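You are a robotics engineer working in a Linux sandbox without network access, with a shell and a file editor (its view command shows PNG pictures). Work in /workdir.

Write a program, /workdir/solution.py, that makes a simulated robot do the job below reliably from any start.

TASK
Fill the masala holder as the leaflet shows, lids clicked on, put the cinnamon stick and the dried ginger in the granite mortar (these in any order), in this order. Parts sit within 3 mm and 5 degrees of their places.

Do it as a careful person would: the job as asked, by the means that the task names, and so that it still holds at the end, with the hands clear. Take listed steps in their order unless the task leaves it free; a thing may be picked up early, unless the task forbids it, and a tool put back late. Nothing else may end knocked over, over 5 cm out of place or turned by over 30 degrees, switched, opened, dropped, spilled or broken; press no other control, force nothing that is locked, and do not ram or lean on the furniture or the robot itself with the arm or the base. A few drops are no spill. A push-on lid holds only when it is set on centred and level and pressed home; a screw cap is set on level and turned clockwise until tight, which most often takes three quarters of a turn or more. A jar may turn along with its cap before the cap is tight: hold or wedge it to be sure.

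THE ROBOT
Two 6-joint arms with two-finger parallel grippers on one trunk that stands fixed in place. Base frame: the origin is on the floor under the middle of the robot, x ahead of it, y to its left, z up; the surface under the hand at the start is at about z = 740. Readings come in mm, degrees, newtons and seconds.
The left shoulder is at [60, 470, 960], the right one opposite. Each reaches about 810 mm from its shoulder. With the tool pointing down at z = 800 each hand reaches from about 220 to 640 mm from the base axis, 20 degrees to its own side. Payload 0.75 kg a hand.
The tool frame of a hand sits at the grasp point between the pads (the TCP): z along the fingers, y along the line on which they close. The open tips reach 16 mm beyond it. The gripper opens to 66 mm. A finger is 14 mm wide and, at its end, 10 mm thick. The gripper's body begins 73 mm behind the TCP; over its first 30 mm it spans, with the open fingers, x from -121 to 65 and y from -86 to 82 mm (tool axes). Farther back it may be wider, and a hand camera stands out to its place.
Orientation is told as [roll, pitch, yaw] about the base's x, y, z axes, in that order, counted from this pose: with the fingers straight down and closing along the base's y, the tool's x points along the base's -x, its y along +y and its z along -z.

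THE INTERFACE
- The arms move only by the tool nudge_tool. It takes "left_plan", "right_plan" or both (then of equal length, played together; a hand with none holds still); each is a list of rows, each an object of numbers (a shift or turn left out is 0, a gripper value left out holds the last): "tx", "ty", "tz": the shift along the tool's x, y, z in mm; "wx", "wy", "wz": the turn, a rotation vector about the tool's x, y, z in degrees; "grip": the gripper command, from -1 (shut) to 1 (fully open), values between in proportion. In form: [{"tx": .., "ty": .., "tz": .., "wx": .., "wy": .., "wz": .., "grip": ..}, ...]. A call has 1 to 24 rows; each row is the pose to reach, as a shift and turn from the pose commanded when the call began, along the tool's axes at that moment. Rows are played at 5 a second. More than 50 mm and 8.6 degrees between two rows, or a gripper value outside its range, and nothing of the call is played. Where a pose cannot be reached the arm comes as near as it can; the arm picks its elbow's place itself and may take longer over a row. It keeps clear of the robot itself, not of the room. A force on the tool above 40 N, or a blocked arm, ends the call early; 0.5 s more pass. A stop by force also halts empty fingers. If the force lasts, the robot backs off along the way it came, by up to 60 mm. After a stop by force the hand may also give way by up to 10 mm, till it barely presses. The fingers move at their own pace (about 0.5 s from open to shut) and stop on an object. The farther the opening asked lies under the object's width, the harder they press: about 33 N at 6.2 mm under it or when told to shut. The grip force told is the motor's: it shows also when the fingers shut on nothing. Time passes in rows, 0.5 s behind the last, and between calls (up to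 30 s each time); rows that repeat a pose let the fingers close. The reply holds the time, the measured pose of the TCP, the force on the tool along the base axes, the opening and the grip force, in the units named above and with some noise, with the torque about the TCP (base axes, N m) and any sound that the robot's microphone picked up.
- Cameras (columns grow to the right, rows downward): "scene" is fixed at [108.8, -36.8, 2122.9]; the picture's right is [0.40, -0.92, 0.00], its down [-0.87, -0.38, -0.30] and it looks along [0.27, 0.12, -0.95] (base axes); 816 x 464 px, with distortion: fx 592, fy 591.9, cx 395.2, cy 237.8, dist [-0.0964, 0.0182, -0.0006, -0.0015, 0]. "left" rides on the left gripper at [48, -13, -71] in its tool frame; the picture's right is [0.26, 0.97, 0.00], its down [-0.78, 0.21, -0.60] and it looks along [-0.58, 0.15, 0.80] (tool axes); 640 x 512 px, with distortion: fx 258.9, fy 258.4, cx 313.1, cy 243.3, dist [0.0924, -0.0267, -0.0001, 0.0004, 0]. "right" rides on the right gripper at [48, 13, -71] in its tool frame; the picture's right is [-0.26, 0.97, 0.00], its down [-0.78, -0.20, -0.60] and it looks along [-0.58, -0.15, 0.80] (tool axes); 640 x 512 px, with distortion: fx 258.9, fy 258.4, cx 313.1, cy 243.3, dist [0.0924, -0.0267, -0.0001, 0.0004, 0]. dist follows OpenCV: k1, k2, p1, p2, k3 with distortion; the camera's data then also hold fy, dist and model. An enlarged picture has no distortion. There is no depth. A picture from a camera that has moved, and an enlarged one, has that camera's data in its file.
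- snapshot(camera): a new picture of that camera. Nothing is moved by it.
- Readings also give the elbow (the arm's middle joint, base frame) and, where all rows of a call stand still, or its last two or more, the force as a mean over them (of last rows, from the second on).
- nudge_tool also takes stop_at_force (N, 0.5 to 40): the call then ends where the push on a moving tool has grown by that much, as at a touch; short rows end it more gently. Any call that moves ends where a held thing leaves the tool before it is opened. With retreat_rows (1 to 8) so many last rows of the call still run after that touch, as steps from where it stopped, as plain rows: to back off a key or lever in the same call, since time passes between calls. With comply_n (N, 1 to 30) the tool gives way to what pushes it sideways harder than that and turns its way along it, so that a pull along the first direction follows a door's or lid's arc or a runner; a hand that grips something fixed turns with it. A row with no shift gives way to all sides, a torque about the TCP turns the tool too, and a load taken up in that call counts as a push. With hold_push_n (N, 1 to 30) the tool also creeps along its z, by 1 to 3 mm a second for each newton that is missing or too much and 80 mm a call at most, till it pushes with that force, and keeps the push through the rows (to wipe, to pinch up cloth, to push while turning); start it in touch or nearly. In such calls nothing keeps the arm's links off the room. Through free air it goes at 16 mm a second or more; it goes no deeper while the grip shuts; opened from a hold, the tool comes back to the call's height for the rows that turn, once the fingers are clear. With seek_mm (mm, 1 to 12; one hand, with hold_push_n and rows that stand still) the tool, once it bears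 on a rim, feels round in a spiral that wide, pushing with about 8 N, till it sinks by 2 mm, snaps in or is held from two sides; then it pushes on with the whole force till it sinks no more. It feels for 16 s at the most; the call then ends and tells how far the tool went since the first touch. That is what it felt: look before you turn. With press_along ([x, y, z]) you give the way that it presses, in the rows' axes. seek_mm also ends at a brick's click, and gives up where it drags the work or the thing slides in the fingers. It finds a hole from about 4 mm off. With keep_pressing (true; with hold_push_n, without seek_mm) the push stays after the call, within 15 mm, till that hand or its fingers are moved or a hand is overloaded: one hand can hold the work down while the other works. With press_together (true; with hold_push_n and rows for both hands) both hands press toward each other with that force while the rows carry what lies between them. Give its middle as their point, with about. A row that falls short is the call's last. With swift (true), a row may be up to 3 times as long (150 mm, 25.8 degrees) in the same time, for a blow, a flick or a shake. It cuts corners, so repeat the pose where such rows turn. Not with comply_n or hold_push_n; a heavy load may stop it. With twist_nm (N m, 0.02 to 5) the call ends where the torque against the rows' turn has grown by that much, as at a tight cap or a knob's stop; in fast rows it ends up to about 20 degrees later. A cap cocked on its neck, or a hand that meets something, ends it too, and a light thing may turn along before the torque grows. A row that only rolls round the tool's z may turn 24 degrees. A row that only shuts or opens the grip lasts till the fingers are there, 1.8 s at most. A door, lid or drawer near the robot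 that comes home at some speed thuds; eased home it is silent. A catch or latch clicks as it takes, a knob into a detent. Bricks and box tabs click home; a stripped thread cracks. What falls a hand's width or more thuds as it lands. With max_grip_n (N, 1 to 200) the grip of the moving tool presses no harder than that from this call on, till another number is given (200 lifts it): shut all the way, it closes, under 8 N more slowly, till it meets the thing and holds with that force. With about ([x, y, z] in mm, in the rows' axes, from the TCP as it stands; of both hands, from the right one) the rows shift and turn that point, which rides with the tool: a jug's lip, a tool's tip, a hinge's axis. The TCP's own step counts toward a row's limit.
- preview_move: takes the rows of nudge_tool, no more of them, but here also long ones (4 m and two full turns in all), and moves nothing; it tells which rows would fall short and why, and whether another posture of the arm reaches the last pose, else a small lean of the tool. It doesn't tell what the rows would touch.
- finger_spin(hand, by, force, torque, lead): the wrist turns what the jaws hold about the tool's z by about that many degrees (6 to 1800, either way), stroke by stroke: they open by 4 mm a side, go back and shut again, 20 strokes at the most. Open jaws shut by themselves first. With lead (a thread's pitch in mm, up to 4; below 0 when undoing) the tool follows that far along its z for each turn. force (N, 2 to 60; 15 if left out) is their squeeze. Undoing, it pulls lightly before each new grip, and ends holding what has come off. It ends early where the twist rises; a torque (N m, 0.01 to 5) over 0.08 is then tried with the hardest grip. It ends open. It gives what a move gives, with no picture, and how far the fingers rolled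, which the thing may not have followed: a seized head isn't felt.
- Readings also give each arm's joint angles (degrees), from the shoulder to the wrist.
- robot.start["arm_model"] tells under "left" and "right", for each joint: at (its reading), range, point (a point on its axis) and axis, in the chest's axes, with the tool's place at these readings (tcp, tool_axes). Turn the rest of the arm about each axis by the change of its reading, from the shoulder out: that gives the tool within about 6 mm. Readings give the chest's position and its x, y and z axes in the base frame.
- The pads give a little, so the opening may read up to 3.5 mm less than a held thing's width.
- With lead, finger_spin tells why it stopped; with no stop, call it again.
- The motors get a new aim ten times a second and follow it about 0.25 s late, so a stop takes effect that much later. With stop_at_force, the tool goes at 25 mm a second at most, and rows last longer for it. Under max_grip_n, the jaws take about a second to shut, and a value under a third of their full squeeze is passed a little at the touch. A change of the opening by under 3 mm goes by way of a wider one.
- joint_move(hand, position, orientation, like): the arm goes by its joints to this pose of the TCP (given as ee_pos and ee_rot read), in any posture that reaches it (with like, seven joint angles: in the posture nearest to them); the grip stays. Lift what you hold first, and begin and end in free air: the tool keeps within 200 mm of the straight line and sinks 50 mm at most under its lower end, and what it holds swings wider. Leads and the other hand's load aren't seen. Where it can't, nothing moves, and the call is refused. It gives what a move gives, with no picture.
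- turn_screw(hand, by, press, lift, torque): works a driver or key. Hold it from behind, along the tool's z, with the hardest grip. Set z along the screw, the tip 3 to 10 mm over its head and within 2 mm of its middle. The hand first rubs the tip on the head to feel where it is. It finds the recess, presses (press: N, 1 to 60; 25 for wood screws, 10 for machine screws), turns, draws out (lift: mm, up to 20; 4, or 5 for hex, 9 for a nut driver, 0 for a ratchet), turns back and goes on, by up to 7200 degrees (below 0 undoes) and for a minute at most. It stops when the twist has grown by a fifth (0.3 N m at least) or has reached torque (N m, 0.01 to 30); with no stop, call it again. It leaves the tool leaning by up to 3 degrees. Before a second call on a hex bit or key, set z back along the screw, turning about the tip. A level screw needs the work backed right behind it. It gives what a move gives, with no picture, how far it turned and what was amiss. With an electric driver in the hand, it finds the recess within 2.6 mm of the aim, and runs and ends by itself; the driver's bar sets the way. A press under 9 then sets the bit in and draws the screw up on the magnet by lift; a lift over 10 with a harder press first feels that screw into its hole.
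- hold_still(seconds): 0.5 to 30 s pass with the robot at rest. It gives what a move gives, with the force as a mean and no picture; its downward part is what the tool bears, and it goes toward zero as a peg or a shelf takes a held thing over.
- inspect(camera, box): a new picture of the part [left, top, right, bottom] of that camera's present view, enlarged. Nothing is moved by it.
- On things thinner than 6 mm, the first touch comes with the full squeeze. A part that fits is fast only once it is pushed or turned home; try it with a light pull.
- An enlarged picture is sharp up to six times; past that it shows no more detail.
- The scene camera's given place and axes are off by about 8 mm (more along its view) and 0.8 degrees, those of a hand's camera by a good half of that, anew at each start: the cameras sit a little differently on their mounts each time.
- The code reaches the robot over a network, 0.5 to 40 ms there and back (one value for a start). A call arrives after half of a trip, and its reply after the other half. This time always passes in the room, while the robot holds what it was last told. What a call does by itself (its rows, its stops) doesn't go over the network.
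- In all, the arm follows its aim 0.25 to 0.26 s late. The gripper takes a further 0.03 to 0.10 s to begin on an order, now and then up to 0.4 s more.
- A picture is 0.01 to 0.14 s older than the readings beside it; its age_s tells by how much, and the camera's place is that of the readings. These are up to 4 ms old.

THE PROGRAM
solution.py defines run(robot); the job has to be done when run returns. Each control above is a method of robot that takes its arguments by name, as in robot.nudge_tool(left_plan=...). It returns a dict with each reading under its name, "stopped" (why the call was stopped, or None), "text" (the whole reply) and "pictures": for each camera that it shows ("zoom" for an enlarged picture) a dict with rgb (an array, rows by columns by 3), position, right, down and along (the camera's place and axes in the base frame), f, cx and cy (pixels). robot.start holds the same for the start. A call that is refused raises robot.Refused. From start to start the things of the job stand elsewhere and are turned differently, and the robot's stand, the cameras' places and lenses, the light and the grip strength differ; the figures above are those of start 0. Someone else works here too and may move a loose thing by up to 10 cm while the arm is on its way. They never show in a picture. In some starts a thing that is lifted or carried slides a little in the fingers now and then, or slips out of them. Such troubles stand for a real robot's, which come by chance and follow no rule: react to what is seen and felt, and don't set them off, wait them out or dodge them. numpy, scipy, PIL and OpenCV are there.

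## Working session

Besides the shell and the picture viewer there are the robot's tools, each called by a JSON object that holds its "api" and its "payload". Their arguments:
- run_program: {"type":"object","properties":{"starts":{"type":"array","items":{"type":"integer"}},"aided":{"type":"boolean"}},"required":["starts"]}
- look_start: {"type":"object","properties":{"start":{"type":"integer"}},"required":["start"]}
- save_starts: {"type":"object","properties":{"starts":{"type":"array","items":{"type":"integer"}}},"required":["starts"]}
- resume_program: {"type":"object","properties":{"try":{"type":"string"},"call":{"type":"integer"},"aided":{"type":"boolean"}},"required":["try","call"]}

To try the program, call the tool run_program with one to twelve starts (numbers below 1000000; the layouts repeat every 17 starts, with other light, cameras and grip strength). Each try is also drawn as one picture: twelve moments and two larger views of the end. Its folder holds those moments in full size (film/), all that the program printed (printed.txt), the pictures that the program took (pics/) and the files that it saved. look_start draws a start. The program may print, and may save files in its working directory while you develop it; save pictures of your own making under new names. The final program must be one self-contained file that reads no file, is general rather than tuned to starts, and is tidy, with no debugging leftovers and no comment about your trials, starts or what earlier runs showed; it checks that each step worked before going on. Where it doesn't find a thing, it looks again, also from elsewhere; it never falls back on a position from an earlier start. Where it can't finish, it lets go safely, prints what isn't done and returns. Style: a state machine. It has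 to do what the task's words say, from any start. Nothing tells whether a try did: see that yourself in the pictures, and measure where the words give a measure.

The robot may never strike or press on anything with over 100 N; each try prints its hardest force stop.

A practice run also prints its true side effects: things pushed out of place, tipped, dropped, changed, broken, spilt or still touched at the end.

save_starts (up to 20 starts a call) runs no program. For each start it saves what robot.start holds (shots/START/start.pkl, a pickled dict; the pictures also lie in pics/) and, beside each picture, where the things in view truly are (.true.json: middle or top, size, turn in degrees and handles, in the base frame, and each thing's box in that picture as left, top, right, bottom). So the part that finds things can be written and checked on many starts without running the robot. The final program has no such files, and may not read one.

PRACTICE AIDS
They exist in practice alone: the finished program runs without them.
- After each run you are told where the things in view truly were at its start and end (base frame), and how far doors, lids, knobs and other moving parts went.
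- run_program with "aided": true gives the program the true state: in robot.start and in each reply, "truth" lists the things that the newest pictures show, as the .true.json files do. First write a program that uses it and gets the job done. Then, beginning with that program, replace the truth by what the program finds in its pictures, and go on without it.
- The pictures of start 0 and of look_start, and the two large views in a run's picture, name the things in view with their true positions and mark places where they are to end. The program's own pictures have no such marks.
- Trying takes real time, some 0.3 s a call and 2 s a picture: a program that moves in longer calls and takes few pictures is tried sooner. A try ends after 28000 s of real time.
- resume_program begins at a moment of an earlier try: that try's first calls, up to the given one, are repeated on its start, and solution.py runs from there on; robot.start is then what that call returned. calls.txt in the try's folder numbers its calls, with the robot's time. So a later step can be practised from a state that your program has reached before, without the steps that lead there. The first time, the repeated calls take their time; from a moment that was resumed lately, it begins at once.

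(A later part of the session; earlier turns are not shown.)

```bash
cd /workdir && cat src/60_job.py
```

```text
# ---------------------------------------------------------------- the job

MOST_SETBACKS, MOST_MOVES = 8, 90
FEELING = [np.zeros(3)] * 2 + [radius * rot_z(angle + radius)[:, 0]
                               for radius in (1.3, 2.6, 4.0) for angle in np.arange(6) * np.pi / 3]


class Setback(Exception):
    """A step did not work out; the job looks afresh and goes on from what it sees."""


class Job:
    """The state machine: each state is a method that returns the next one.

    wake - survey - calibrate - survey, and then for each thing
    choose - approach - grasp - carry - aim - insert - press - release - check - survey.
    A step that fails leads by way of recover to a new survey.
    """

    def __init__(self, robot):
        self.robot = robot
        self.arms = [Arm(robot, hand) for hand in SIDES]
        self.world = World()
        self.boxes = zoom_boxes(Picture.of(robot.start["pictures"]["scene"]))
        self.done, self.checked, self.searched_for = [], set(), set()
        self.move = self.held = self.away = self.calibrated_on = None
        self.setbacks = self.moves = self.tries = 0

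    def run(self):
        state = self.wake
        while state:
            note('%6.1f' % max(arm.reply['time_s'] for arm in self.arms), state.__name__)  #DEV
            keep(what='state', name=state.__name__, wall=_time.time(), cpu=_time.process_time(), time=max(arm.reply['time_s'] for arm in self.arms))  #DEV
            try:
                state = state()
            except Exception as trouble:
                note('SETBACK', repr(trouble), '' if isinstance(trouble, (Setback, Stopped)) else _traceback.format_exc())  #DEV
                print("Setback:", trouble)
                self.setbacks += 1
                state = self.recover if self.setbacks < MOST_SETBACKS else self.give_up
                if self.setbacks > MOST_SETBACKS + 2:
                    break
        for seat in SEATS:
            if seat not in self.done:
                print("Not done:", seat.title)

    # What is known

    def planner(self):
        return Planner(self.arms, self.world, self.done)

    def sight(self, arm):
        return Sight(arm, self.world.things + self.planner().placed, self.held)

    def missing(self):
        """The names of which more things are still needed than are seen lying about."""
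        names = [seat.name for seat in self.planner().left]
        return {name for name in names if names.count(name) > len(self.world.named(name))}

    def holding(self):
        return self.held is not None and self.move.arm.opening > 4

    def tool_over(self, height):
        """The tool's pose that has the held thing this high over the place where it is to end."""
        return shifted(self.move.end, UP * height) @ inverse(self.held.pose)

    def height_over(self):
        return (self.move.arm.tool @ self.held.pose)[2, 3] - self.move.end[2, 3]

    def least_height(self, gap):
        """The height over its place down to which the held thing can go with the fingers this far off the ground."""
        fingers = apply(self.tool_over(0), finger_points(self.move.arm.opening))
        return max((self.world.surface(fingers) + gap - fingers[:, 2]).max(), -2)

    # Ways of the arms; only one at a time is away from its resting place

    def travel(self, arm, goal, **options):
        if self.away not in (None, arm):
            self.park()
        self.away = arm
        arm.run_along(route(arm, goal, self.planner().terrain(), self.held), 36 if self.held is None else 24, **options)

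    def park(self):
        if self.away is not None:
            self.travel(self.away, self.away.model.tool(self.away.resting(90 * DEG)))
            self.away = None

    # States that find things out

    def wake(self):
        for arm in self.arms:
            arm.jump(pose((330, 380 * arm.side, 1030), aimed(0, 0)))
            arm.sweep(arm.resting(40 * DEG), opening=WIDE_OPEN)
            arm.sweep(arm.resting(90 * DEG))
        return self.survey

    def survey(self):
        """See from above where everything is, and whether all that was put in place is there."""
        self.park()
        tiles = [Picture.of(self.robot.inspect(camera="scene", box=box)["pictures"]["zoom"]) for box in self.boxes]
        snap_count(len(tiles))  #DEV
        if not self.world.take_in(stitch(tiles)):
            raise Setback("the holder is not in sight")
        self.done = self.world.update(self.done, self.checked)
        if set(self.done) - self.checked:
            self.setbacks = 0
        self.checked = set(self.done)
        note('   ', snap_count(0), 'holder', self.world.holder[:2, 3], '%.1f' % (yaw_of(self.world.holder) / DEG), ' '.join('%s(%.0f,%.0f,%.0f/%.0f)' % (t.name[:3] + '!' * t.fallen, *t.pose[:3, 3], lean_of(t.pose) / DEG) for t in self.world.things))  #DEV
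        if self.calibrated_on is not None:
            if np.abs(as_step(inverse(self.calibrated_on) @ self.world.holder) / spread(2, 0.7)).max() > 1:
                for arm in self.arms:
                    arm.model.forget()
            self.calibrated_on = None
        return self.choose if all(arm.model.views for arm in self.arms) else self.calibrate

    def calibrate(self):
        """Learn each arm's errors from pictures of the holder."""
        self.moves += 1
        if self.moves > MOST_MOVES:
            return self.finish
        holder = self.calibrated_on = self.world.holder
        for arm in self.arms:
            model, worst = arm.model, 0
            for goal in itertools.islice(viewpoints(arm, self.planner().terrain()), 0 if model.views else 12):
                self.travel(arm, goal)
                sight = self.sight(arm)
                fit = sight.holder(holder, *((spread(15, 3), 21, 2) if model.views else (spread(25, 5), 50, 6)))
                fit = sight.holder(fit.pose, spread(15, 3))
                if fit.support > 0.5 and fit.count > 100:
                    model.views.append((arm.joints, holder @ inverse(fit.pose) @ sight.picture.camera))
                    arm.teak = teak_tone(sight.picture, fit.pose)
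                    worst = model.solve()
                if len(model.views) == 7 or worst > 7:
                    break
            note('   ', arm.hand, len(model.views), 'worst %.1f' % worst, 'offsets', model.numbers[:6] / DEG, 'base', model.numbers[12:15], 'mount', model.numbers[15:18])  #DEV
            if len(model.views) < 4 or worst > 7:
                model.forget()
                raise Setback(f"the {arm.hand} hand's pictures of the holder do not agree")
        return self.survey

    def search(self):
        """Look with the hands' cameras for what the scene camera does not show."""
        self.searched_for |= self.missing()
        for arm in self.arms:
            for goal in overviews(arm, self.planner().terrain()):
                if self.missing():
                    self.travel(arm, goal)
                    self.world.add_from(stitch([arm.picture()]), arm.teak, self.done)
                    snap_count()  #DEV
        return self.choose

    def choose(self):
        planner = self.planner()
        self.moves, self.tries = self.moves + 1, 0
        if not planner.due or self.moves > MOST_MOVES:
            return self.finish
        if self.missing() - self.searched_for:
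            return self.search
        pull = planner.pull()
        self.move = planner.room_for(pull) or pull if pull else planner.next_move()
        if self.move is None:
            self.searched_for = set()
            raise Setback(f"no way is seen to get the {planner.due[0].title}")
        if self.move is pull:
            return self.draw_holder
        note('   ', self.move.thing.name, self.move.arm.hand, 'to', self.move.seat and self.move.seat.title, 'tilt %.0f effort %.1f' % (np.arcsin(-self.move.grasp[2, 0]) / DEG, self.move.effort))  #DEV
        return self.approach

    # States that handle things

    def draw_holder(self):
        """Draw the holder a little nearer with the shut fingers."""
        pull = self.move
        arm = pull.arm
        self.travel(arm, shifted(pull.start, 70 * UP), opening=0)
        start = self.holder_seen(arm, self.sight(arm))[0] @ inverse(self.world.holder) @ pull.start
        arm.glide(shifted(start, 20 * UP))
        arm.glide(start, 6, free=False)
        if arm.tool[2, 3] > start[2, 3] + 6:
            raise Setback("the fingers missed the hollow")
        way = (pull.end - pull.start)[:3, 3]
        arm.glide(shifted(start, way + 3 * unit(way) - 3 * UP), 6, free=False)
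        note('    pulled', arm.tool[:3, 3] - start[:3, 3], way, pull.holder[:2, 3], yaw_of(pull.holder) / DEG)  #DEV
        arm.glide(shifted(arm.tool, -8 * unit(way)), 6, free=False)
        arm.glide(shifted(arm.tool, 60 * UP), free=False)
        self.world.holder = pull.holder
        return self.survey

    def holder_seen(self, arm, sight):
        """Where the hand's camera sees the holder, and in which sight; if need be it looks again from higher up."""
        for reach in (6, 18):
            if reach > 6:
                arm.glide(shifted(arm.tool, 45 * UP))
                sight = self.sight(arm)
            fit = sight.holder(self.world.holder, spread((reach / 2, reach / 2, 2), (0.25, 0.25, reach / 6)), reach, 2)
            note('    holder', as_step(inverse(self.world.holder) @ fit.pose) / spread(1, 1), 'support %.2f %d' % (fit.support, fit.count))  #DEV
            if fit.support > 0.6 and fit.count > 18:
                return fit.pose, sight
        raise Setback("the holder is not where it was")

    def locate(self, reach):
        """Take the pose of the thing that is to be picked up from a picture of the hand's camera, if it is in it."""
        move = self.move
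        thing, kind = move.thing, move.thing.kind
        on_holder = within(self.world.holder, HOLDER_SIZE, move.start[:3, 3], -15)
        askew = on_holder or kind.round and len(self.world.leanings(move.start)) > 1
        sigma = spread((5, 5, 5 if on_holder else 2 if kind.round else 1),
                       (*[6 if askew else 0.3] * 2, 0.01 if kind.round else 4))
        fit = self.sight(move.arm).thing(thing, move.start, sigma, reach)
        note('    found', fit.pose[:3, 3] - move.start[:3, 3], 'lean %.1f (%.1f) yaw %.1f support %.2f %.2f %d' % (lean_of(fit.pose) / DEG, lean_of(move.start) / DEG, wrap(yaw_of(fit.pose) - yaw_of(move.start)) / DEG, fit.support, fit.weakest, fit.count))  #DEV
        found = fit.support > max(0.85 * kind.least_support, 0.4) and fit.weakest > 0.2
        if found:
            thing.pose = move.start = fit.pose
        return found

    def approach(self):
        """Go over the thing and find it there; if it is not found, look once more from farther back."""
        move = self.move
        arm, thing, planned = move.arm, move.thing, move.start
        goal = move.start @ move.grasp
        hover = shifted(goal, UP * max(BOARD_TOP + 88 - goal[2, 3], 45))
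        self.travel(arm, hover, opening=GRIPS[thing.kind_name].opening)
        if not self.locate(9):
            arm.glide(shifted(hover, 35 * UP - rot_z(bearing_of(arm, goal[:3, 3])) @ (25, 0, 0)))
            if not self.locate(18):
                self.world.things.remove(thing)
                self.world.not_there.append(thing)
                raise Setback(f"the {thing.title} is not where it was")
            self.travel(arm, shifted(move.start @ move.grasp, UP * (hover - goal)[2, 3]))
        out_of_reach = joint_room(arm.model.rough_joints(move.start @ move.grasp)) < -0.3 * DEG
        rethink = apart(planned, move.start) > 9 or move.effort > 25 and not thing.measured
        thing.measured = True
        return self.choose if out_of_reach or rethink else self.grasp

    def grasp(self):
        move = self.move
        arm, thing, grip = move.arm, move.thing, GRIPS[move.thing.kind_name]
        goal, pad = move.start @ move.grasp, 8 * UP
        arm.glide(shifted(goal, UP * (thing.kind.size[2] - grip.tips + 8)))
        if not self.locate(0) and not self.locate(4.5):
            raise Setback(f"the {thing.title} is no longer in sight")
        goal = move.start @ move.grasp
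        arm.trim(pad, apply(goal, pad), 2.5, 2)
        arm.glide(goal, 10, free=False)
        arm.trim(pad, apply(goal, pad), 1.5, 3)
        if arm.tool[2, 3] > goal[2, 3] + 2.5:
            arm.sink(arm.tool[2, 3] - goal[2, 3])
        note('    at', (inverse(goal) @ arm.tool)[:3, 3], 'dz %.1f' % (arm.tool[2, 3] - goal[2, 3]), 'q2 %.1f q5 %.1f' % tuple(arm.joints[[1, 4]] / DEG))  #DEV
        if arm.tool[2, 3] > goal[2, 3] + 6:
            raise Setback(f"the fingers do not get down beside the {thing.title}")
        where = inverse(arm.tool) @ thing.pose
        where[1, 3] -= apply(where, move.grip_point)[1]
        arm.relax()
        arm.grip(0)
        note('    width', arm.opening, arm.reply[arm.hand + '_finger_force'])  #DEV
        if not -7 < arm.opening - grip.width < 5:
            raise Setback(f"the {thing.title} is not between the fingers")
        self.held, arm.load = replace(thing, pose=where), thing.kind.mass
        self.world.things.remove(thing)
        return self.carry

    def carry(self):
        move = self.move
        self.travel(move.arm, self.tool_over(28 + (move.seat.depth if move.seat else 0)))
        return self.aim

    def aim(self):
        """See how the thing sits in the fingers, and where exactly it has to go."""
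        move = self.move
        arm, seat = move.arm, move.seat
        if not self.holding():
            raise Setback(f"the {self.held.title} has slipped out")
        planned = self.tool_over(0)
        sight = self.sight(arm)
        fit = sight.in_hand(move.grip_point)
        note('    in hand', as_step(inverse(self.held.pose) @ fit.pose) / spread(1, 1), 'support %.2f %d' % (fit.support, fit.count), 'width', arm.opening)  #DEV
        if fit.support > 0.4:
            self.held.pose = fit.pose
        elif fit.visible > 50 and seat and seat.depth:
            raise Setback(f"the {self.held.title} is not seen in the fingers")
        if np.abs(as_step(inverse(planned) @ self.tool_over(0)) / spread(8, 7)).max() > 1 and self.tries < 3:
            return self.adapt
        if seat is None:
            return self.set_down
        holder, sight = self.holder_seen(arm, sight)
        move.end = holder @ inverse(move.holder) @ move.end
        move.holder = holder
        if seat.name == "lid":
            tin = min((thing for thing in sight.things if thing.kind_name == "tin"), key=lambda thing: apart(thing.pose, move.end))
            below = move.end @ flat(0, 0, -41.5)
            fit = sight.thing(tin, below, spread((1.5, 1.5, 1), (0.3, 0.3, 0.01)))
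            note('    tin', fit.pose[:3, 3] - below[:3, 3], 'support %.2f %d' % (fit.support, fit.count))  #DEV
            if fit.support > 0.3:
                move.end = shifted(move.end, (fit.pose - below)[:3, 3] * [1, 1, 0])
        return self.insert if seat.depth else self.set_down

    def adapt(self):
        """The thing has shifted in the fingers: find a way to set it down as it is held now, if need be elsewhere."""
        move, held, planner = self.move, self.held, self.planner()
        self.tries += 1
        spins = SPINS if held.kind.round else UNTURNED
        way = move.seat and planner.landing(move.arm, held, [move.holder @ move.seat.pose], move.seat.spins)
        if not way:
            spots = [move.end] * (move.seat is None) + planner.free_spots(held)
            move.seat, way = None, planner.landing(move.arm, held, spots, spins + TIPPED * held.kind.round)
        if way:
            move.end = way.where
        else:
            where = move.start @ move.grasp @ held.pose
            lowest = apply(where, held.kind.corners())[:, 2].min()
            move.end = shifted(where, UP * (self.world.surface(where[:3, 3]) - lowest))
        note('    adapt', move.seat and move.seat.title, way and way.effort, move.end[:3, 3])  #DEV
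        return self.carry

    def set_down(self):
        least = max(self.least_height(-1), -1)
        self.move.arm.glide(self.tool_over(least), 8, free=False)
        if self.height_over() > least + 3.5 and self.move.seat is None:
            self.move.arm.sink(min(self.height_over() - least, 6))
        note('    down', (self.move.arm.tool @ self.held.pose - self.move.end)[:3, 3], self.move.arm.reply[self.move.arm.hand + '_wrist_force'])  #DEV
        return self.release

    def insert(self):
        """Lower the thing into its seat; where it meets the rim, feel about for the way in."""
        move = self.move
        arm, depth, least = move.arm, move.seat.depth, self.least_height(2)
        foot, target = self.held.pose[:3, 3], move.end[:3, 3]
        def miss(): return (apply(arm.tool, foot) - target).round(1), round(lean_of(arm.tool @ self.held.pose) / DEG, 1), arm.reply[arm.hand + '_wrist_force'], arm.sounds  #DEV
        arm.sounds.clear()
        arm.glide(self.tool_over(depth + 6), 6)
        arm.trim(foot, target)
        note('    trimmed', *miss())  #DEV
        arm.sink(self.height_over() - max(depth - 7, least))
        note('    entered', *miss())  #DEV
        for offset in FEELING:
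            if self.height_over() < max(depth - 3.5, least + 3.5):
                if self.height_over() > least + 2:
                    arm.glide(self.tool_over(least), 6, free=False)
                note('    down', *miss())  #DEV
                break
            arm.trim(foot, target + offset, 0.4, 2)
            note('    feel', offset[:2], *miss())  #DEV
        if self.height_over() < max(depth / 2 + 1, least + 4):
            return self.press if move.seat.name == "lid" else self.release
        self.tries += 1
        if self.tries > 2:
            raise Setback(f"the {self.held.title} does not go in")
        arm.relax()
        arm.glide(self.tool_over(depth + 28), 8, free=False)
        return self.aim

    def press(self):
        """Press the held lid down till it clicks, but not so hard that the fingers slide off it."""
        arm = self.move.arm
        for _ in range(7):
            if arm.clicked or self.height_over() < -4.5:
                break
            arm.push(3)
            note('    press', (arm.tool @ self.held.pose - self.move.end)[:3, 3], arm.reply[arm.hand + '_wrist_force'], arm.sounds)  #DEV
        return self.release

    def release(self):
        move = self.move
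        arm = move.arm
        move.thing = Thing(self.held.name, arm.tool @ self.held.pose, self.held.fallen)
        self.world.things.append(move.thing)
        self.held, arm.load, self.tries = None, 0.0, 0
        arm.relax()
        arm.grip(arm.opening + 10)
        arm.glide(shifted(arm.tool, 45 * UP), free=False)
        return self.check if move.seat else self.survey

    def check(self):
        """See from close by whether the thing sits in its place."""
        move = self.move
        arm, thing, seat = move.arm, move.thing, move.seat
        if seat.depth:
            sight = self.sight(arm)
            holder = sight.holder(move.holder, spread((3, 3, 2), (0.25, 0.25, 1)), 6, 2)
            fit = sight.thing(thing, move.end, spread(4, (4, 4, 0.01 if thing.kind.round else 4)), 3)
            off = inverse(holder.pose @ seat.pose) @ fit.pose
            note('    check', off[:3, 3], 'lean %.1f yaw %.1f' % (lean_of(off) / DEG, yaw_of(off) / DEG), 'support %.2f %d holder %.2f %d' % (fit.support, fit.count, holder.support, holder.count), arm.sounds)  #DEV
            seen = fit.support > thing.kind.least_support and holder.support > 0.5
            amiss = seen and (np.linalg.norm(off[:2, 3]) > 4.5 or off[2, 3] > 5.5 or lean_of(off) > 7 * DEG)
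            thing.pose = self.world.holder @ seat.pose @ off if seen else thing.pose
            if seat.name == "lid" and not arm.clicked:
                return self.choose if amiss or self.tries else self.press_from_above
            if amiss and seat.name != "lid":
                return self.choose
            if seen:
                self.checked.add(seat)
                self.setbacks = 0
        self.world.things.remove(thing)
        self.done.append(seat)
        return self.survey

    def press_from_above(self):
        """Press a lid that lies on its tin home with the shut fingertips."""
        move = self.move
        arm = move.arm
        self.tries += 1
        rotation = arm.tool[:3, :3]
        tip = np.array([4.0 * np.sign(-rotation[2, 0]), 0, 16])
        goal = pose(apply(move.end, 15 * UP) - rotation @ tip, rotation)
        arm.glide(shifted(goal, 12 * UP), 8, opening=0)
        arm.trim(tip, move.end[:3, 3], 1.5)
        arm.glide(shifted(goal, -UP), 5, free=False)
        for _ in range(8):
            if not arm.clicked:
                arm.push(4)
                note('    push', (arm.tool - goal)[:3, 3], arm.reply[arm.hand + '_wrist_force'], arm.sounds)  #DEV
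        arm.relax()
        arm.glide(shifted(goal, 30 * UP), free=False)
        arm.grip(WIDE_OPEN)
        return self.check

    # States that end a step or the job

    def recover(self):
        """Take a thing that is still held back to where it came from; else let go and rise."""
        arm = self.away
        if arm is None:
            return self.survey
        arm.relax()
        holding = self.holding()
        if not holding:
            self.held, arm.load = None, 0.0
            arm.grip(min(arm.opening + 12, WIDE_OPEN))
        arm.glide(shifted(arm.tool, UP * np.clip(850 - arm.tool[2, 3], 15, 30 if holding else 70)), free=False)
        arm.resync()
        if holding:
            self.move.end, self.move.seat, self.tries = self.move.start, None, 0
            return self.carry
        return self.survey

    def give_up(self):
        """Lower what is still held until it touches, let go and rise."""
        arm = self.away
        if self.holding():
            corners = apply(arm.tool @ self.held.pose, self.held.kind.corners())
            with contextlib.suppress(Stopped):
                arm.glide(shifted(arm.tool, UP * (self.world.surface(corners) - corners[:, 2]).max()), 5, stop_at_force=12)
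        if arm is not None:
            self.held, arm.load = None, 0.0
            arm.grip(min(arm.opening + 12, WIDE_OPEN))
            arm.glide(shifted(arm.tool, 60 * UP), free=False)
        return self.finish

    def finish(self):
        self.park()


def run(robot):
    Job(robot).run()
```

```bash
cd /workdir && cat src/50_plan.py
```

```text
# ---------------------------------------------------------------- planning grasps and ways

WIDE_OPEN = 66.0
HOLDER_GYRATION = 130.0


def box_points(low, high, spacing=18):
    axes = [np.linspace(a, b, int(np.ceil((b - a) / spacing)) + 1) for a, b in zip(low, high)]
    points = np.array(list(itertools.product(*axes)))
    return points[((points == low) | (points == high)).any(1)]


HAND_BODY = np.vstack([box_points((-32, -86, -110), (36, 82, -70), 23), box_points((30, -26, -103), (65, 26, -84)),
                       box_points((-121, -30, -140), (-40, 30, -82), 30), box_points((-45, -45, -230), (45, 45, -110), 45)])


def finger_points(opening):
    return np.array([(x * (6.5 + 0.3 * back), side * (opening / 2 + y * max(9, 4 + 0.45 * back)), 16 - back)
                     for back in (0, 8, 16, 24, 34, 44, 56, 70) for x in (-1, 0, 1) for y in (0, 1) for side in (-1, 1)])


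class Terrain:
    """What is in the hand's way, as upright columns: each has a place, half sizes, a ring, a radius and a top."""

    def __init__(self, world, things):
        self.world = world
        columns = [(world.holder, (170, 105), 0, 0, HOLDER_TOP - 7), (flat(0, 0, 0), (172, 700), 0, 0, 850)]
        columns += [(post, (0, 0), 0, 5, BOARD_TOP + 12) for post in world.posts]
        for thing in things:
            length, width, height = thing.kind.size
            ring = 40 if thing.name == "mortar" else 0
            top = apply(thing.pose, thing.kind.corners())[:, 2].max()
            columns.append((thing.pose @ pose(UP * height / 2), ((length - width) / 2, 0), ring,
                            width / 2 - ring + height / 2 * np.sin(lean_of(thing.pose)) * thing.kind.round, top))
        places, *rest = zip(*columns)
        self.centres = np.array([where[:2, 3] for where in places])
        self.cos, self.sin = np.array([rot_z(yaw_of(where))[:2, 0] for where in places]).T
        self.halves, self.rings, self.radii, self.tops = map(np.array, rest)

    def clearance(self, points, but_holder=False):
        """How far the nearest of these points is from the nearest obstacle, beside it or above it."""
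        gap = min((points[:, 2] - self.world.clutter_at(points)).min(), self.world.board[1, 3] + 710 - points[:, 1].max(), 60)
        low = points[points[:, 2] < self.tops.max() + gap]
        if len(low):
            x, y = (low[:, None, :2] - self.centres).transpose(2, 0, 1)
            along = np.maximum(np.abs(x * self.cos + y * self.sin) - self.halves[:, 0], 0)
            across = np.maximum(np.abs(y * self.cos - x * self.sin) - self.halves[:, 1], 0)
            beside = np.abs(np.hypot(along, across) - self.rings) - self.radii
            gap = min(gap, np.maximum(beside, low[:, 2:] - self.tops)[:, int(but_holder):].min())
        return gap

    def hand_clearance(self, tool, fingers):
        body = apply(tool, HAND_BODY)
        body[:, 2] -= 5
        return min(self.clearance(np.vstack([body, apply(tool, fingers)])), body[:, 2].min() - BOARD_TOP)


@dataclass
class Grip:
    """How a kind is held: the point between the pads, the height of the fingertips, the width there and the opening.

    A thing that is hard to reach may be held higher up, by the fingertips alone; spare tells by how much.
    """
    point: tuple
    tips: float
    width: float
    opening: float
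    spare: float = 0.0
    round: bool = False

    def poses(self):
        """The tool's poses in the thing's frame, each with how much less sure it is than the plain one."""
        holds = [(tilt, 0, 0) for tilt in TILTS if tilt <= 48 and (tilt >= 0 or not self.round)]
        holds += [(tilt, self.spare, short) for tilt in TILTS for short in (0, 4, 8, 12)
                  if self.spare and 30 + 2.5 * short <= tilt <= 56 + self.spare]
        (x, y, z), poses = self.point, []
        for (tilt, rise, short), side, azimuth in itertools.product(holds, sorted({y, -y}), [0, np.pi][:2 - self.round]):
            rotation = aimed(azimuth, tilt * DEG)
            depth = 16 - (z - self.tips - rise / 2 - 6 * abs(np.sin(tilt * DEG))) / np.cos(tilt * DEG)
            position = (x - short * np.cos(azimuth), side, z + rise * (0.5 + short / 25)) - depth * rotation[:, 2]
            poses.append((pose(position, rotation), (tilt / 25) ** 2 + 3 * (rise > 0) + short ** 2 / 5))
        return poses


TILTS = (-30, -20, -10, 0, 8, 16, 24, 30, 35, 39, 42, 45, 48, *range(50, 73, 2))
GRIPS = {
    "tin": Grip((0, 0, 35), 18, 44, 64, 16, True),
    "fallen": Grip((8, 0, 22), 12, 44, 64),
    "lid": Grip((0, 0, 8), 0.5, 52, 66, 4, True),
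    "mortar": Grip((0, 39.7, 45), 35, 12, 26, 0, True),
    "pestle": Grip((-3, 0, 14.5), 10.5, 28, 42),
    "scoop": Grip((-22, 0, 14), 10, 26, 42),
    "cinnamon": Grip((0, 0, 7.5), 1.5, 14.5, 32, 3),
    "ginger": Grip((0, 0, 8), 1.5, 17, 34, 3),
}
UNTURNED = [np.eye(4)]
SPINS = [flat(0, 0, 0, angle) for angle in np.arange(0, 360, 10) * DEG]
TIPPED = [spin @ pose(5 * UP, rot_y(12 * DEG)) for spin in SPINS]
HOVER = 70.0


def strain(arm, tool):
    """How awkward a tool pose, and the hover above it, are for the arm; infinite where it can't take them."""
    joints = arm.model.rough_joints(tool)
    room = np.minimum(joint_room(joints), joint_room(arm.model.rough_joints(shifted(tool, HOVER * UP))))
    effort = (10 / (np.abs(room) / DEG + 3)) ** 2 + (joints[..., 3] / 1.2) ** 2 + (joints[..., 5] / 2) ** 2
    return np.where(room > 0, effort, np.inf)


def bearing_of(arm, point):
    x, y, _ = point - shoulder(arm.hand)
    return np.arctan2(y, x)


@dataclass
class Way:
    """One way for an arm to hold a thing at a place; where is the thing's pose, turned to suit it if it may be."""
    effort: float
    arm: Arm
    grasp: np.ndarray
    doubt: float
    where: np.ndarray


def ways(arms, grasps, where, spins, terrain, opening):
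    """For each arm and each of the grasps, the easiest way to hold a thing at this pose."""
    fingers, found = finger_points(opening), []
    for arm in arms:
        bearing = bearing_of(arm, where[:3, 3])
        x, y, _ = aimed(bearing, 55 * DEG)[:, 2] @ where[:3, :3]
        turned = where @ flat(0, 0, 0, np.arctan2(y, x) * (len(spins) > 1)) @ np.array(spins)
        tipping = np.array([15 * lean_of(spin) for spin in spins])
        for grasp, doubt in grasps:
            best = Way(np.inf, arm, grasp, doubt, where)
            tools = turned @ grasp
            camera_behind = tools[:, :3, 0] @ rot_z(bearing)[:, 0] < (-0.3 if doubt > 2.5 and len(spins) > 1 else 0.8)
            efforts = np.where(camera_behind, strain(arm, tools) + tipping, np.inf)
            for index in efforts.argsort():
                if efforts[index] >= best.effort:
                    break
                clearance = terrain.hand_clearance(tools[index], fingers) if terrain else np.inf
                effort = efforts[index] + (8 / (clearance + 1)) ** 2 if clearance > 2 else np.inf
                if effort < best.effort:
                    best.effort, best.where = effort, turned[index]
            found.append(best)
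    return found


def least(options):
    return min((way.effort + way.doubt for way in options), default=np.inf)


@dataclass(eq=False)
class Seat:
    """Where a thing is to end, in the holder's frame, and how far it slides in to get there."""
    title: str
    name: str
    pose: np.ndarray
    depth: float

    @property
    def kind_name(self):
        return "tin" if self.name in SPICES else self.name

    @property
    def spins(self):
        return SPINS if KINDS[self.kind_name].round or not self.depth else UNTURNED

    def thing(self, holder):
        return Thing(self.name, holder @ self.pose)


STAGES = [
    [Seat(f"{spice} tin in its well", spice, flat(*WELLS[spice], -12), 12) for spice in SPICES],
    [Seat(f"lid on the {spice} tin", "lid", flat(*WELLS[spice], 29.5), 10.5) for spice in SPICES],
    [Seat("mortar in its recess", "mortar", flat(*MORTAR_RECESS, -12), 12)],
    [Seat("pestle in its slot", "pestle", flat(*PESTLE_SLOT, -12), 9)],
    [Seat("scoop in its slot", "scoop", flat(*SCOOP_SLOT, -12), 11)],
    [Seat(f"{name} in the mortar", name, flat(*MORTAR_RECESS, 20), 0) for name in ("cinnamon", "ginger")],
]
SEATS = list(itertools.chain(*STAGES))


@dataclass
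class Move:
    """One pick and one setting down; with no seat, the thing is only set down at a handier spot."""
    effort: float
    arm: Arm
    thing: Thing
    grasp: np.ndarray
    start: np.ndarray
    end: np.ndarray
    seat: Seat
    holder: np.ndarray

    @property
    def grip_point(self):
        x, y, z = GRIPS[self.thing.kind_name].point
        return np.array([x, np.copysign(y, self.grasp[1, 3]), z])


@dataclass
class Pull:
    """The shut fingers dip into a hollow of the holder at one pose and draw it along to the other."""
    arm: Arm
    start: np.ndarray
    end: np.ndarray
    holder: np.ndarray


def easiest(moves):
    return min((move for move in moves if move and move.effort < np.inf), key=lambda move: move.effort, default=None)


class Planner:
    """Chooses the next move from what is known of the world."""

    def __init__(self, arms, world, done):
        self.arms, self.world = arms, world
        self.placed = [seat.thing(world.holder) for seat in done if seat.depth]
        self.left = [seat for seat in SEATS if seat not in done]
        self.due = next((due for due in ([seat for seat in stage if seat not in done] for stage in STAGES) if due), [])

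    def terrain(self, *without, more=()):
        return Terrain(self.world, [thing for thing in (*self.world.things, *self.placed, *more) if thing not in without])

    def filled_by_then(self, thing):
        """What else may have been put into the holder when this thing's turn comes."""
        last = max(index for index, stage in enumerate(STAGES) if thing.name in [seat.name for seat in stage])
        return [seat.thing(self.world.holder) for seat in itertools.chain(*STAGES[:last + 1]) if seat.depth and seat in self.left]

    def picks(self, thing, terrain, where=None, spins=SPINS):
        grip = GRIPS[thing.kind_name]
        return ways(self.arms, grip.poses, thing.pose if where is None else where, spins if grip.round else UNTURNED,
                    terrain, grip.opening)

    def settings(self, seat, terrain):
        grip = GRIPS[seat.kind_name]
        return ways(self.arms, grip.poses, self.world.holder @ seat.pose, seat.spins, terrain, grip.width + 6)

    def rightings(self, thing):
        """The ways to stand a fallen tin up on a free spot."""
        grasps = [(RIGHTED @ grasp, 0) for grasp, _ in GRIPS["fallen"].poses]
        options = [ways(self.arms, grasps, spot, SPINS[::2] + TIPPED[::2], self.terrain(thing), GRIPS["fallen"].opening)
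                   for spot in self.free_spots(thing)[::24]]
        best = [min(each, key=lambda way: way.effort) for each in zip(*options)]
        return [replace(way, where=way.where @ RIGHTED) for way in best]

    def landing(self, arm, held, places, spins):
        """The easiest way to set a thing down at one of these places as it is held; or None."""
        options = [way for where in places
                   for way in ways([arm], [(inverse(held.pose), 0)], where, spins, self.terrain(), arm.opening + 6)]
        return min((way for way in options if way.effort < np.inf), key=lambda way: way.effort, default=None)

    def joined(self, thing, picks, settings, seat):
        return easiest(Move(pick.effort + put.effort + pick.doubt, pick.arm, thing, pick.grasp, pick.where, put.where,
                            seat, self.world.holder) for pick, put in zip(picks, settings))

    def free_spots(self, thing, unwanted=lambda where: False):
        """Poses on the board, between the two arms, at which the thing would stand well clear of all else."""
        terrain, spots = self.terrain(thing), []
        half_length, half_width = np.array(BOARD_SIZE) / 2 - thing.kind.size[0] / 2 - 8
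        for x, y in itertools.product(np.linspace(-half_length, half_length, 38), np.linspace(-half_width, half_width, 15)):
            where = self.world.board @ flat(x, y, 0)
            gap = terrain.clearance(where[None, :3, 3]) - thing.kind.size[0] / 2
            if gap > 10 and not unwanted(where):
                spots.append((abs(where[1, 3]) / 20 + where[0, 3] / 20 - min(gap, 25), where))
        chosen = []
        for _, where in sorted(spots, key=lambda each: each[0]):
            if len(chosen) < 12 and all(apart(where, other) > 50 for other in chosen):
                chosen.append(where)
        yaws = [0] if thing.kind.round else np.arange(0, 360, 30) * DEG
        return [where @ flat(0, 0, 0, yaw) for where in chosen for yaw in yaws]

    def aside(self, thing, seat=None, unwanted=lambda where: False):
        """The move to a free spot from which the thing will be easiest to take to its seat; the effort is of both."""
        picks = self.picks(thing, self.terrain(thing))
        if least(picks) == np.inf:
            return None
        steep = min(picks, key=lambda way: way.effort + way.doubt).grasp[2, 0] < -0.65 and thing.kind.round
        seat = seat or next(seat for seat in self.left + SEATS if seat.name == thing.name)
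        settings = self.rightings(thing) if thing.fallen else self.settings(seat, self.terrain(*self.world.things))
        terrain, moves = self.terrain(thing, more=self.filled_by_then(thing)), []
        for spot in self.free_spots(thing, unwanted):
            there = self.picks(thing, terrain, spot)
            first = self.joined(thing, picks, self.picks(thing, terrain, spot, SPINS + TIPPED) if steep else there, None)
            second = self.joined(thing, there, settings, seat)
            if first:
                first.effort += 3 + (second.effort if second else 100)
                moves.append(first)
        return easiest(moves)

    def delivery(self, things, seat):
        """The move of one of these things to the seat, or toward it where that is much easier."""
        fallen = things[0].fallen
        settings = self.rightings(things[0]) if fallen else self.settings(seat, self.terrain(*things))
        picks = {thing: self.picks(thing, self.terrain(thing)) for thing in things}
        direct = easiest(self.joined(thing, picks[thing], settings, None if fallen else seat) for thing in things)
        if least(settings) == np.inf or direct and direct.effort < 7:
            return direct
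        detour = self.aside(min(things, key=lambda each: least(picks[each])), seat)
        return easiest([direct, detour if detour and detour.effort < 100 else None])

    def unblocking(self, thing):
        """The move that takes away a neighbour which hampers the grasp of this thing."""
        hampered = least(self.picks(thing, self.terrain(thing)))
        near = sorted((other for other in self.world.things if other is not thing and apart(other.pose, thing.pose) < 170),
                      key=lambda other: apart(other.pose, thing.pose))
        for count, other in enumerate(near * int(hampered > 10), 1):
            if least(self.picks(thing, self.terrain(thing, *near[:count]))) < hampered - 8:
                move = self.aside(other, unwanted=lambda where: apart(where, thing.pose) < 150)
                if move:
                    return move
        return None

    def urgent(self, thing):
        """Whether a thing lies on the holder, or so close behind it that the filled holder would be in the way."""
        if not within(self.world.holder, HOLDER_SIZE, thing.pose[:3, 3], -130):
            return False
        now, then = (least(self.picks(thing, self.terrain(*self.world.things, more=more)))
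                     for more in ((), self.filled_by_then(thing)))
        return within(self.world.holder, HOLDER_SIZE, thing.pose[:3, 3]) or then > now + 4

    def room_for(self, pull):
        """A move that takes a thing out of the holder's way, or None."""
        def crowds(where):
            return within(pull.holder, HOLDER_SIZE, where[:3, 3], -55)

        things = [thing for thing in self.world.things if crowds(thing.pose) and thing.name != "pestle"]
        return next(filter(None, (self.aside(thing, unwanted=crowds) for thing in things)), None)

    def next_move(self):
        """Urgent things go first; then the seats that are hardest to reach, since the nearer ones would screen them."""
        seats = sorted(self.due, key=lambda seat: -least(self.settings(seat, None)))
        for thing in filter(self.urgent, self.world.things):
            seat = next((seat for seat in seats if seat.name == thing.name), None)
            move = self.unblocking(thing) or seat and self.delivery([thing], seat) or self.aside(thing)
            if move:
                return move
        hampered = []
        for seat in seats:
            things = self.world.named(seat.name)
            move = things and self.delivery(things, seat)
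            if move and least(self.picks(move.thing, self.terrain(move.thing))) < 10:
                return move
            hampered.append((things, move or None))
        for things, _ in hampered:
            for move in filter(None, map(self.unblocking, things)):
                return move
        return easiest(move for _, move in hampered)

    def awkwardness(self, holder):
        """How far beyond comfort the seats that are left would lie with the holder at this pose."""
        world, total = copy.copy(self.world), 0.0
        world.holder = holder
        for seat in (seat for seat in self.left if seat.depth):
            terrain = Terrain(world, [other.thing(holder) for other in SEATS[:SEATS.index(seat)] if other.name != "lid"])
            where, grip, efforts = holder @ seat.pose, GRIPS[seat.kind_name], []
            for arm in self.arms:
                spin = flat(0, 0, 0, (bearing_of(arm, where[:3, 3]) - yaw_of(where)) * grip.round)
                efforts.append(least(ways([arm], grip.poses, where, [spin], None if grip.round else terrain, grip.width + 6)))
            total += np.clip(min(efforts) - 8, 0, 30) + min(*efforts, 8) / 8
        return total

    def pull(self):
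        """A pull that brings the seats within easy reach and leaves the holder near its first place; or None."""
        world, terrain = self.world, Terrain(self.world, [])
        best, chosen = self.awkwardness(world.holder) - 5, None
        edge = rectangle(np.zeros(3), *HOLDER_SIZE, spacing=12).points - 18 * UP
        hollows = [(seat.pose[:3, 3] * [1, 1, 0], 35.5 if seat.name == "mortar" else 23.5)
                   for seat in self.left if seat.kind_name in ("tin", "mortar") and best > 4]
        for (centre, radius), angle in itertools.product(hollows, np.arange(0, 360, 12) * DEG):
            way, holder, length = rot_z(angle)[:, 0], world.holder, 0
            while length < 57 and way @ holder[:3, :3] @ centre > 0:
                ahead = dragged(holder, centre, way * 3)
                if (apart(ahead, world.first_holder) > 41 or abs(yaw_of(inverse(world.first_holder) @ ahead)) > 20 * DEG
                        or terrain.clearance(apply(ahead, edge), but_holder=True) < 15):
                    break
                holder, length = ahead, length + 3
            if length > 8 and (score := self.awkwardness(holder)) < best:
                if dip := self.dip(apply(world.holder, centre), way, radius, length):
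                    best, chosen = score, Pull(*dip, holder)
        return chosen

    def dip(self, centre, way, radius, length):
        """The easiest arm and its two poses for a pull by this length with the fingers in the hollow at this centre."""
        options, terrain = [(np.inf, None)], self.terrain()
        for arm, tilt in itertools.product(self.arms, (0, 10, 20)):
            rotation = aimed(bearing_of(arm, centre), tilt * DEG)
            start = pose(centre - 11 * UP - 16 * rotation[:, 2], rotation)
            end = shifted(start, way * (length + radius - np.abs(way @ rotation[:, :2]) @ (6.8, 7)))
            if all(terrain.hand_clearance(shifted(tool, 11 * UP), finger_points(0)) > 3 for tool in (start, end)):
                options.append((strain(arm, start) + strain(arm, end) + tilt / 10, (arm, start, end)))
        return min(options, key=lambda each: each[0])[1]


def dragged(holder, point, shift):
    """Where the holder slides to when a point of it is drawn a little way."""
    lever = holder[:3, :3] @ point
    swing = np.cross(lever, shift)[2] / (HOLDER_GYRATION ** 2 + lever @ lever)
    return pose(holder[:3, 3] + shift - swing * np.cross(UP, lever), rot_z(swing) @ holder[:3, :3])


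def route(arm, goal, terrain, held=None):
    """Legs of tool poses that lead up, across and down to a goal, no higher than need be.

    held is the thing in the hand, with its pose in the tool's frame; it is kept as level as it is at both ends.
    """
    start = arm.tool
    first, last = arm.model.joints(start), arm.model.joints(goal)
    parts = np.linspace(0, 1, 3 + int(np.abs(last - first)[:3].max() / (1.5 * DEG) + np.abs(last - first).max() / (8 * DEG)))
    across = [arm.model.tool(first + part * (last - first)) for part in parts]
    points = finger_points(WIDE_OPEN if held is None else arm.opening)
    for part, where in zip(parts, across):
        where[2, 3] = start[2, 3] + part * (goal[2, 3] - start[2, 3])
        if held is not None:
            upward = unit(start[2, :3] + part * (goal[2, :3] - start[2, :3]))
            where[:3, :3] = turn(np.cross(where[:3, :3] @ upward, UP)) @ where[:3, :3]
    if held is not None:
        points = np.vstack([points, *(apply(held.pose, held.kind.corners() * (part, part, 1)) for part in (0, 0.5, 1))])
    margin = 22 if held is None else 28

    def clear(where):
        low = apply(where, points)
        return min(terrain.hand_clearance(where, points), (low[:, 2] - terrain.world.surface(low)).min()) > margin

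    height = 0.0
    for where in across:
        while not clear(shifted(where, UP * max(height - where[2, 3], 0))) and height < 1100:
            height = max(height, where[2, 3]) + 4
    across = [shifted(where, UP * max(height - where[2, 3], 0)) for where in across]
    legs = [[between(start, across[0], part) for part in np.linspace(0, 1, 6)], across,
            [between(across[-1], goal, part) for part in np.linspace(0, 1, 6)]]
    return [leg for leg in legs if np.abs(as_step(inverse(leg[0]) @ leg[-1]) / spread(1, 0.5)).max() > 1]
```

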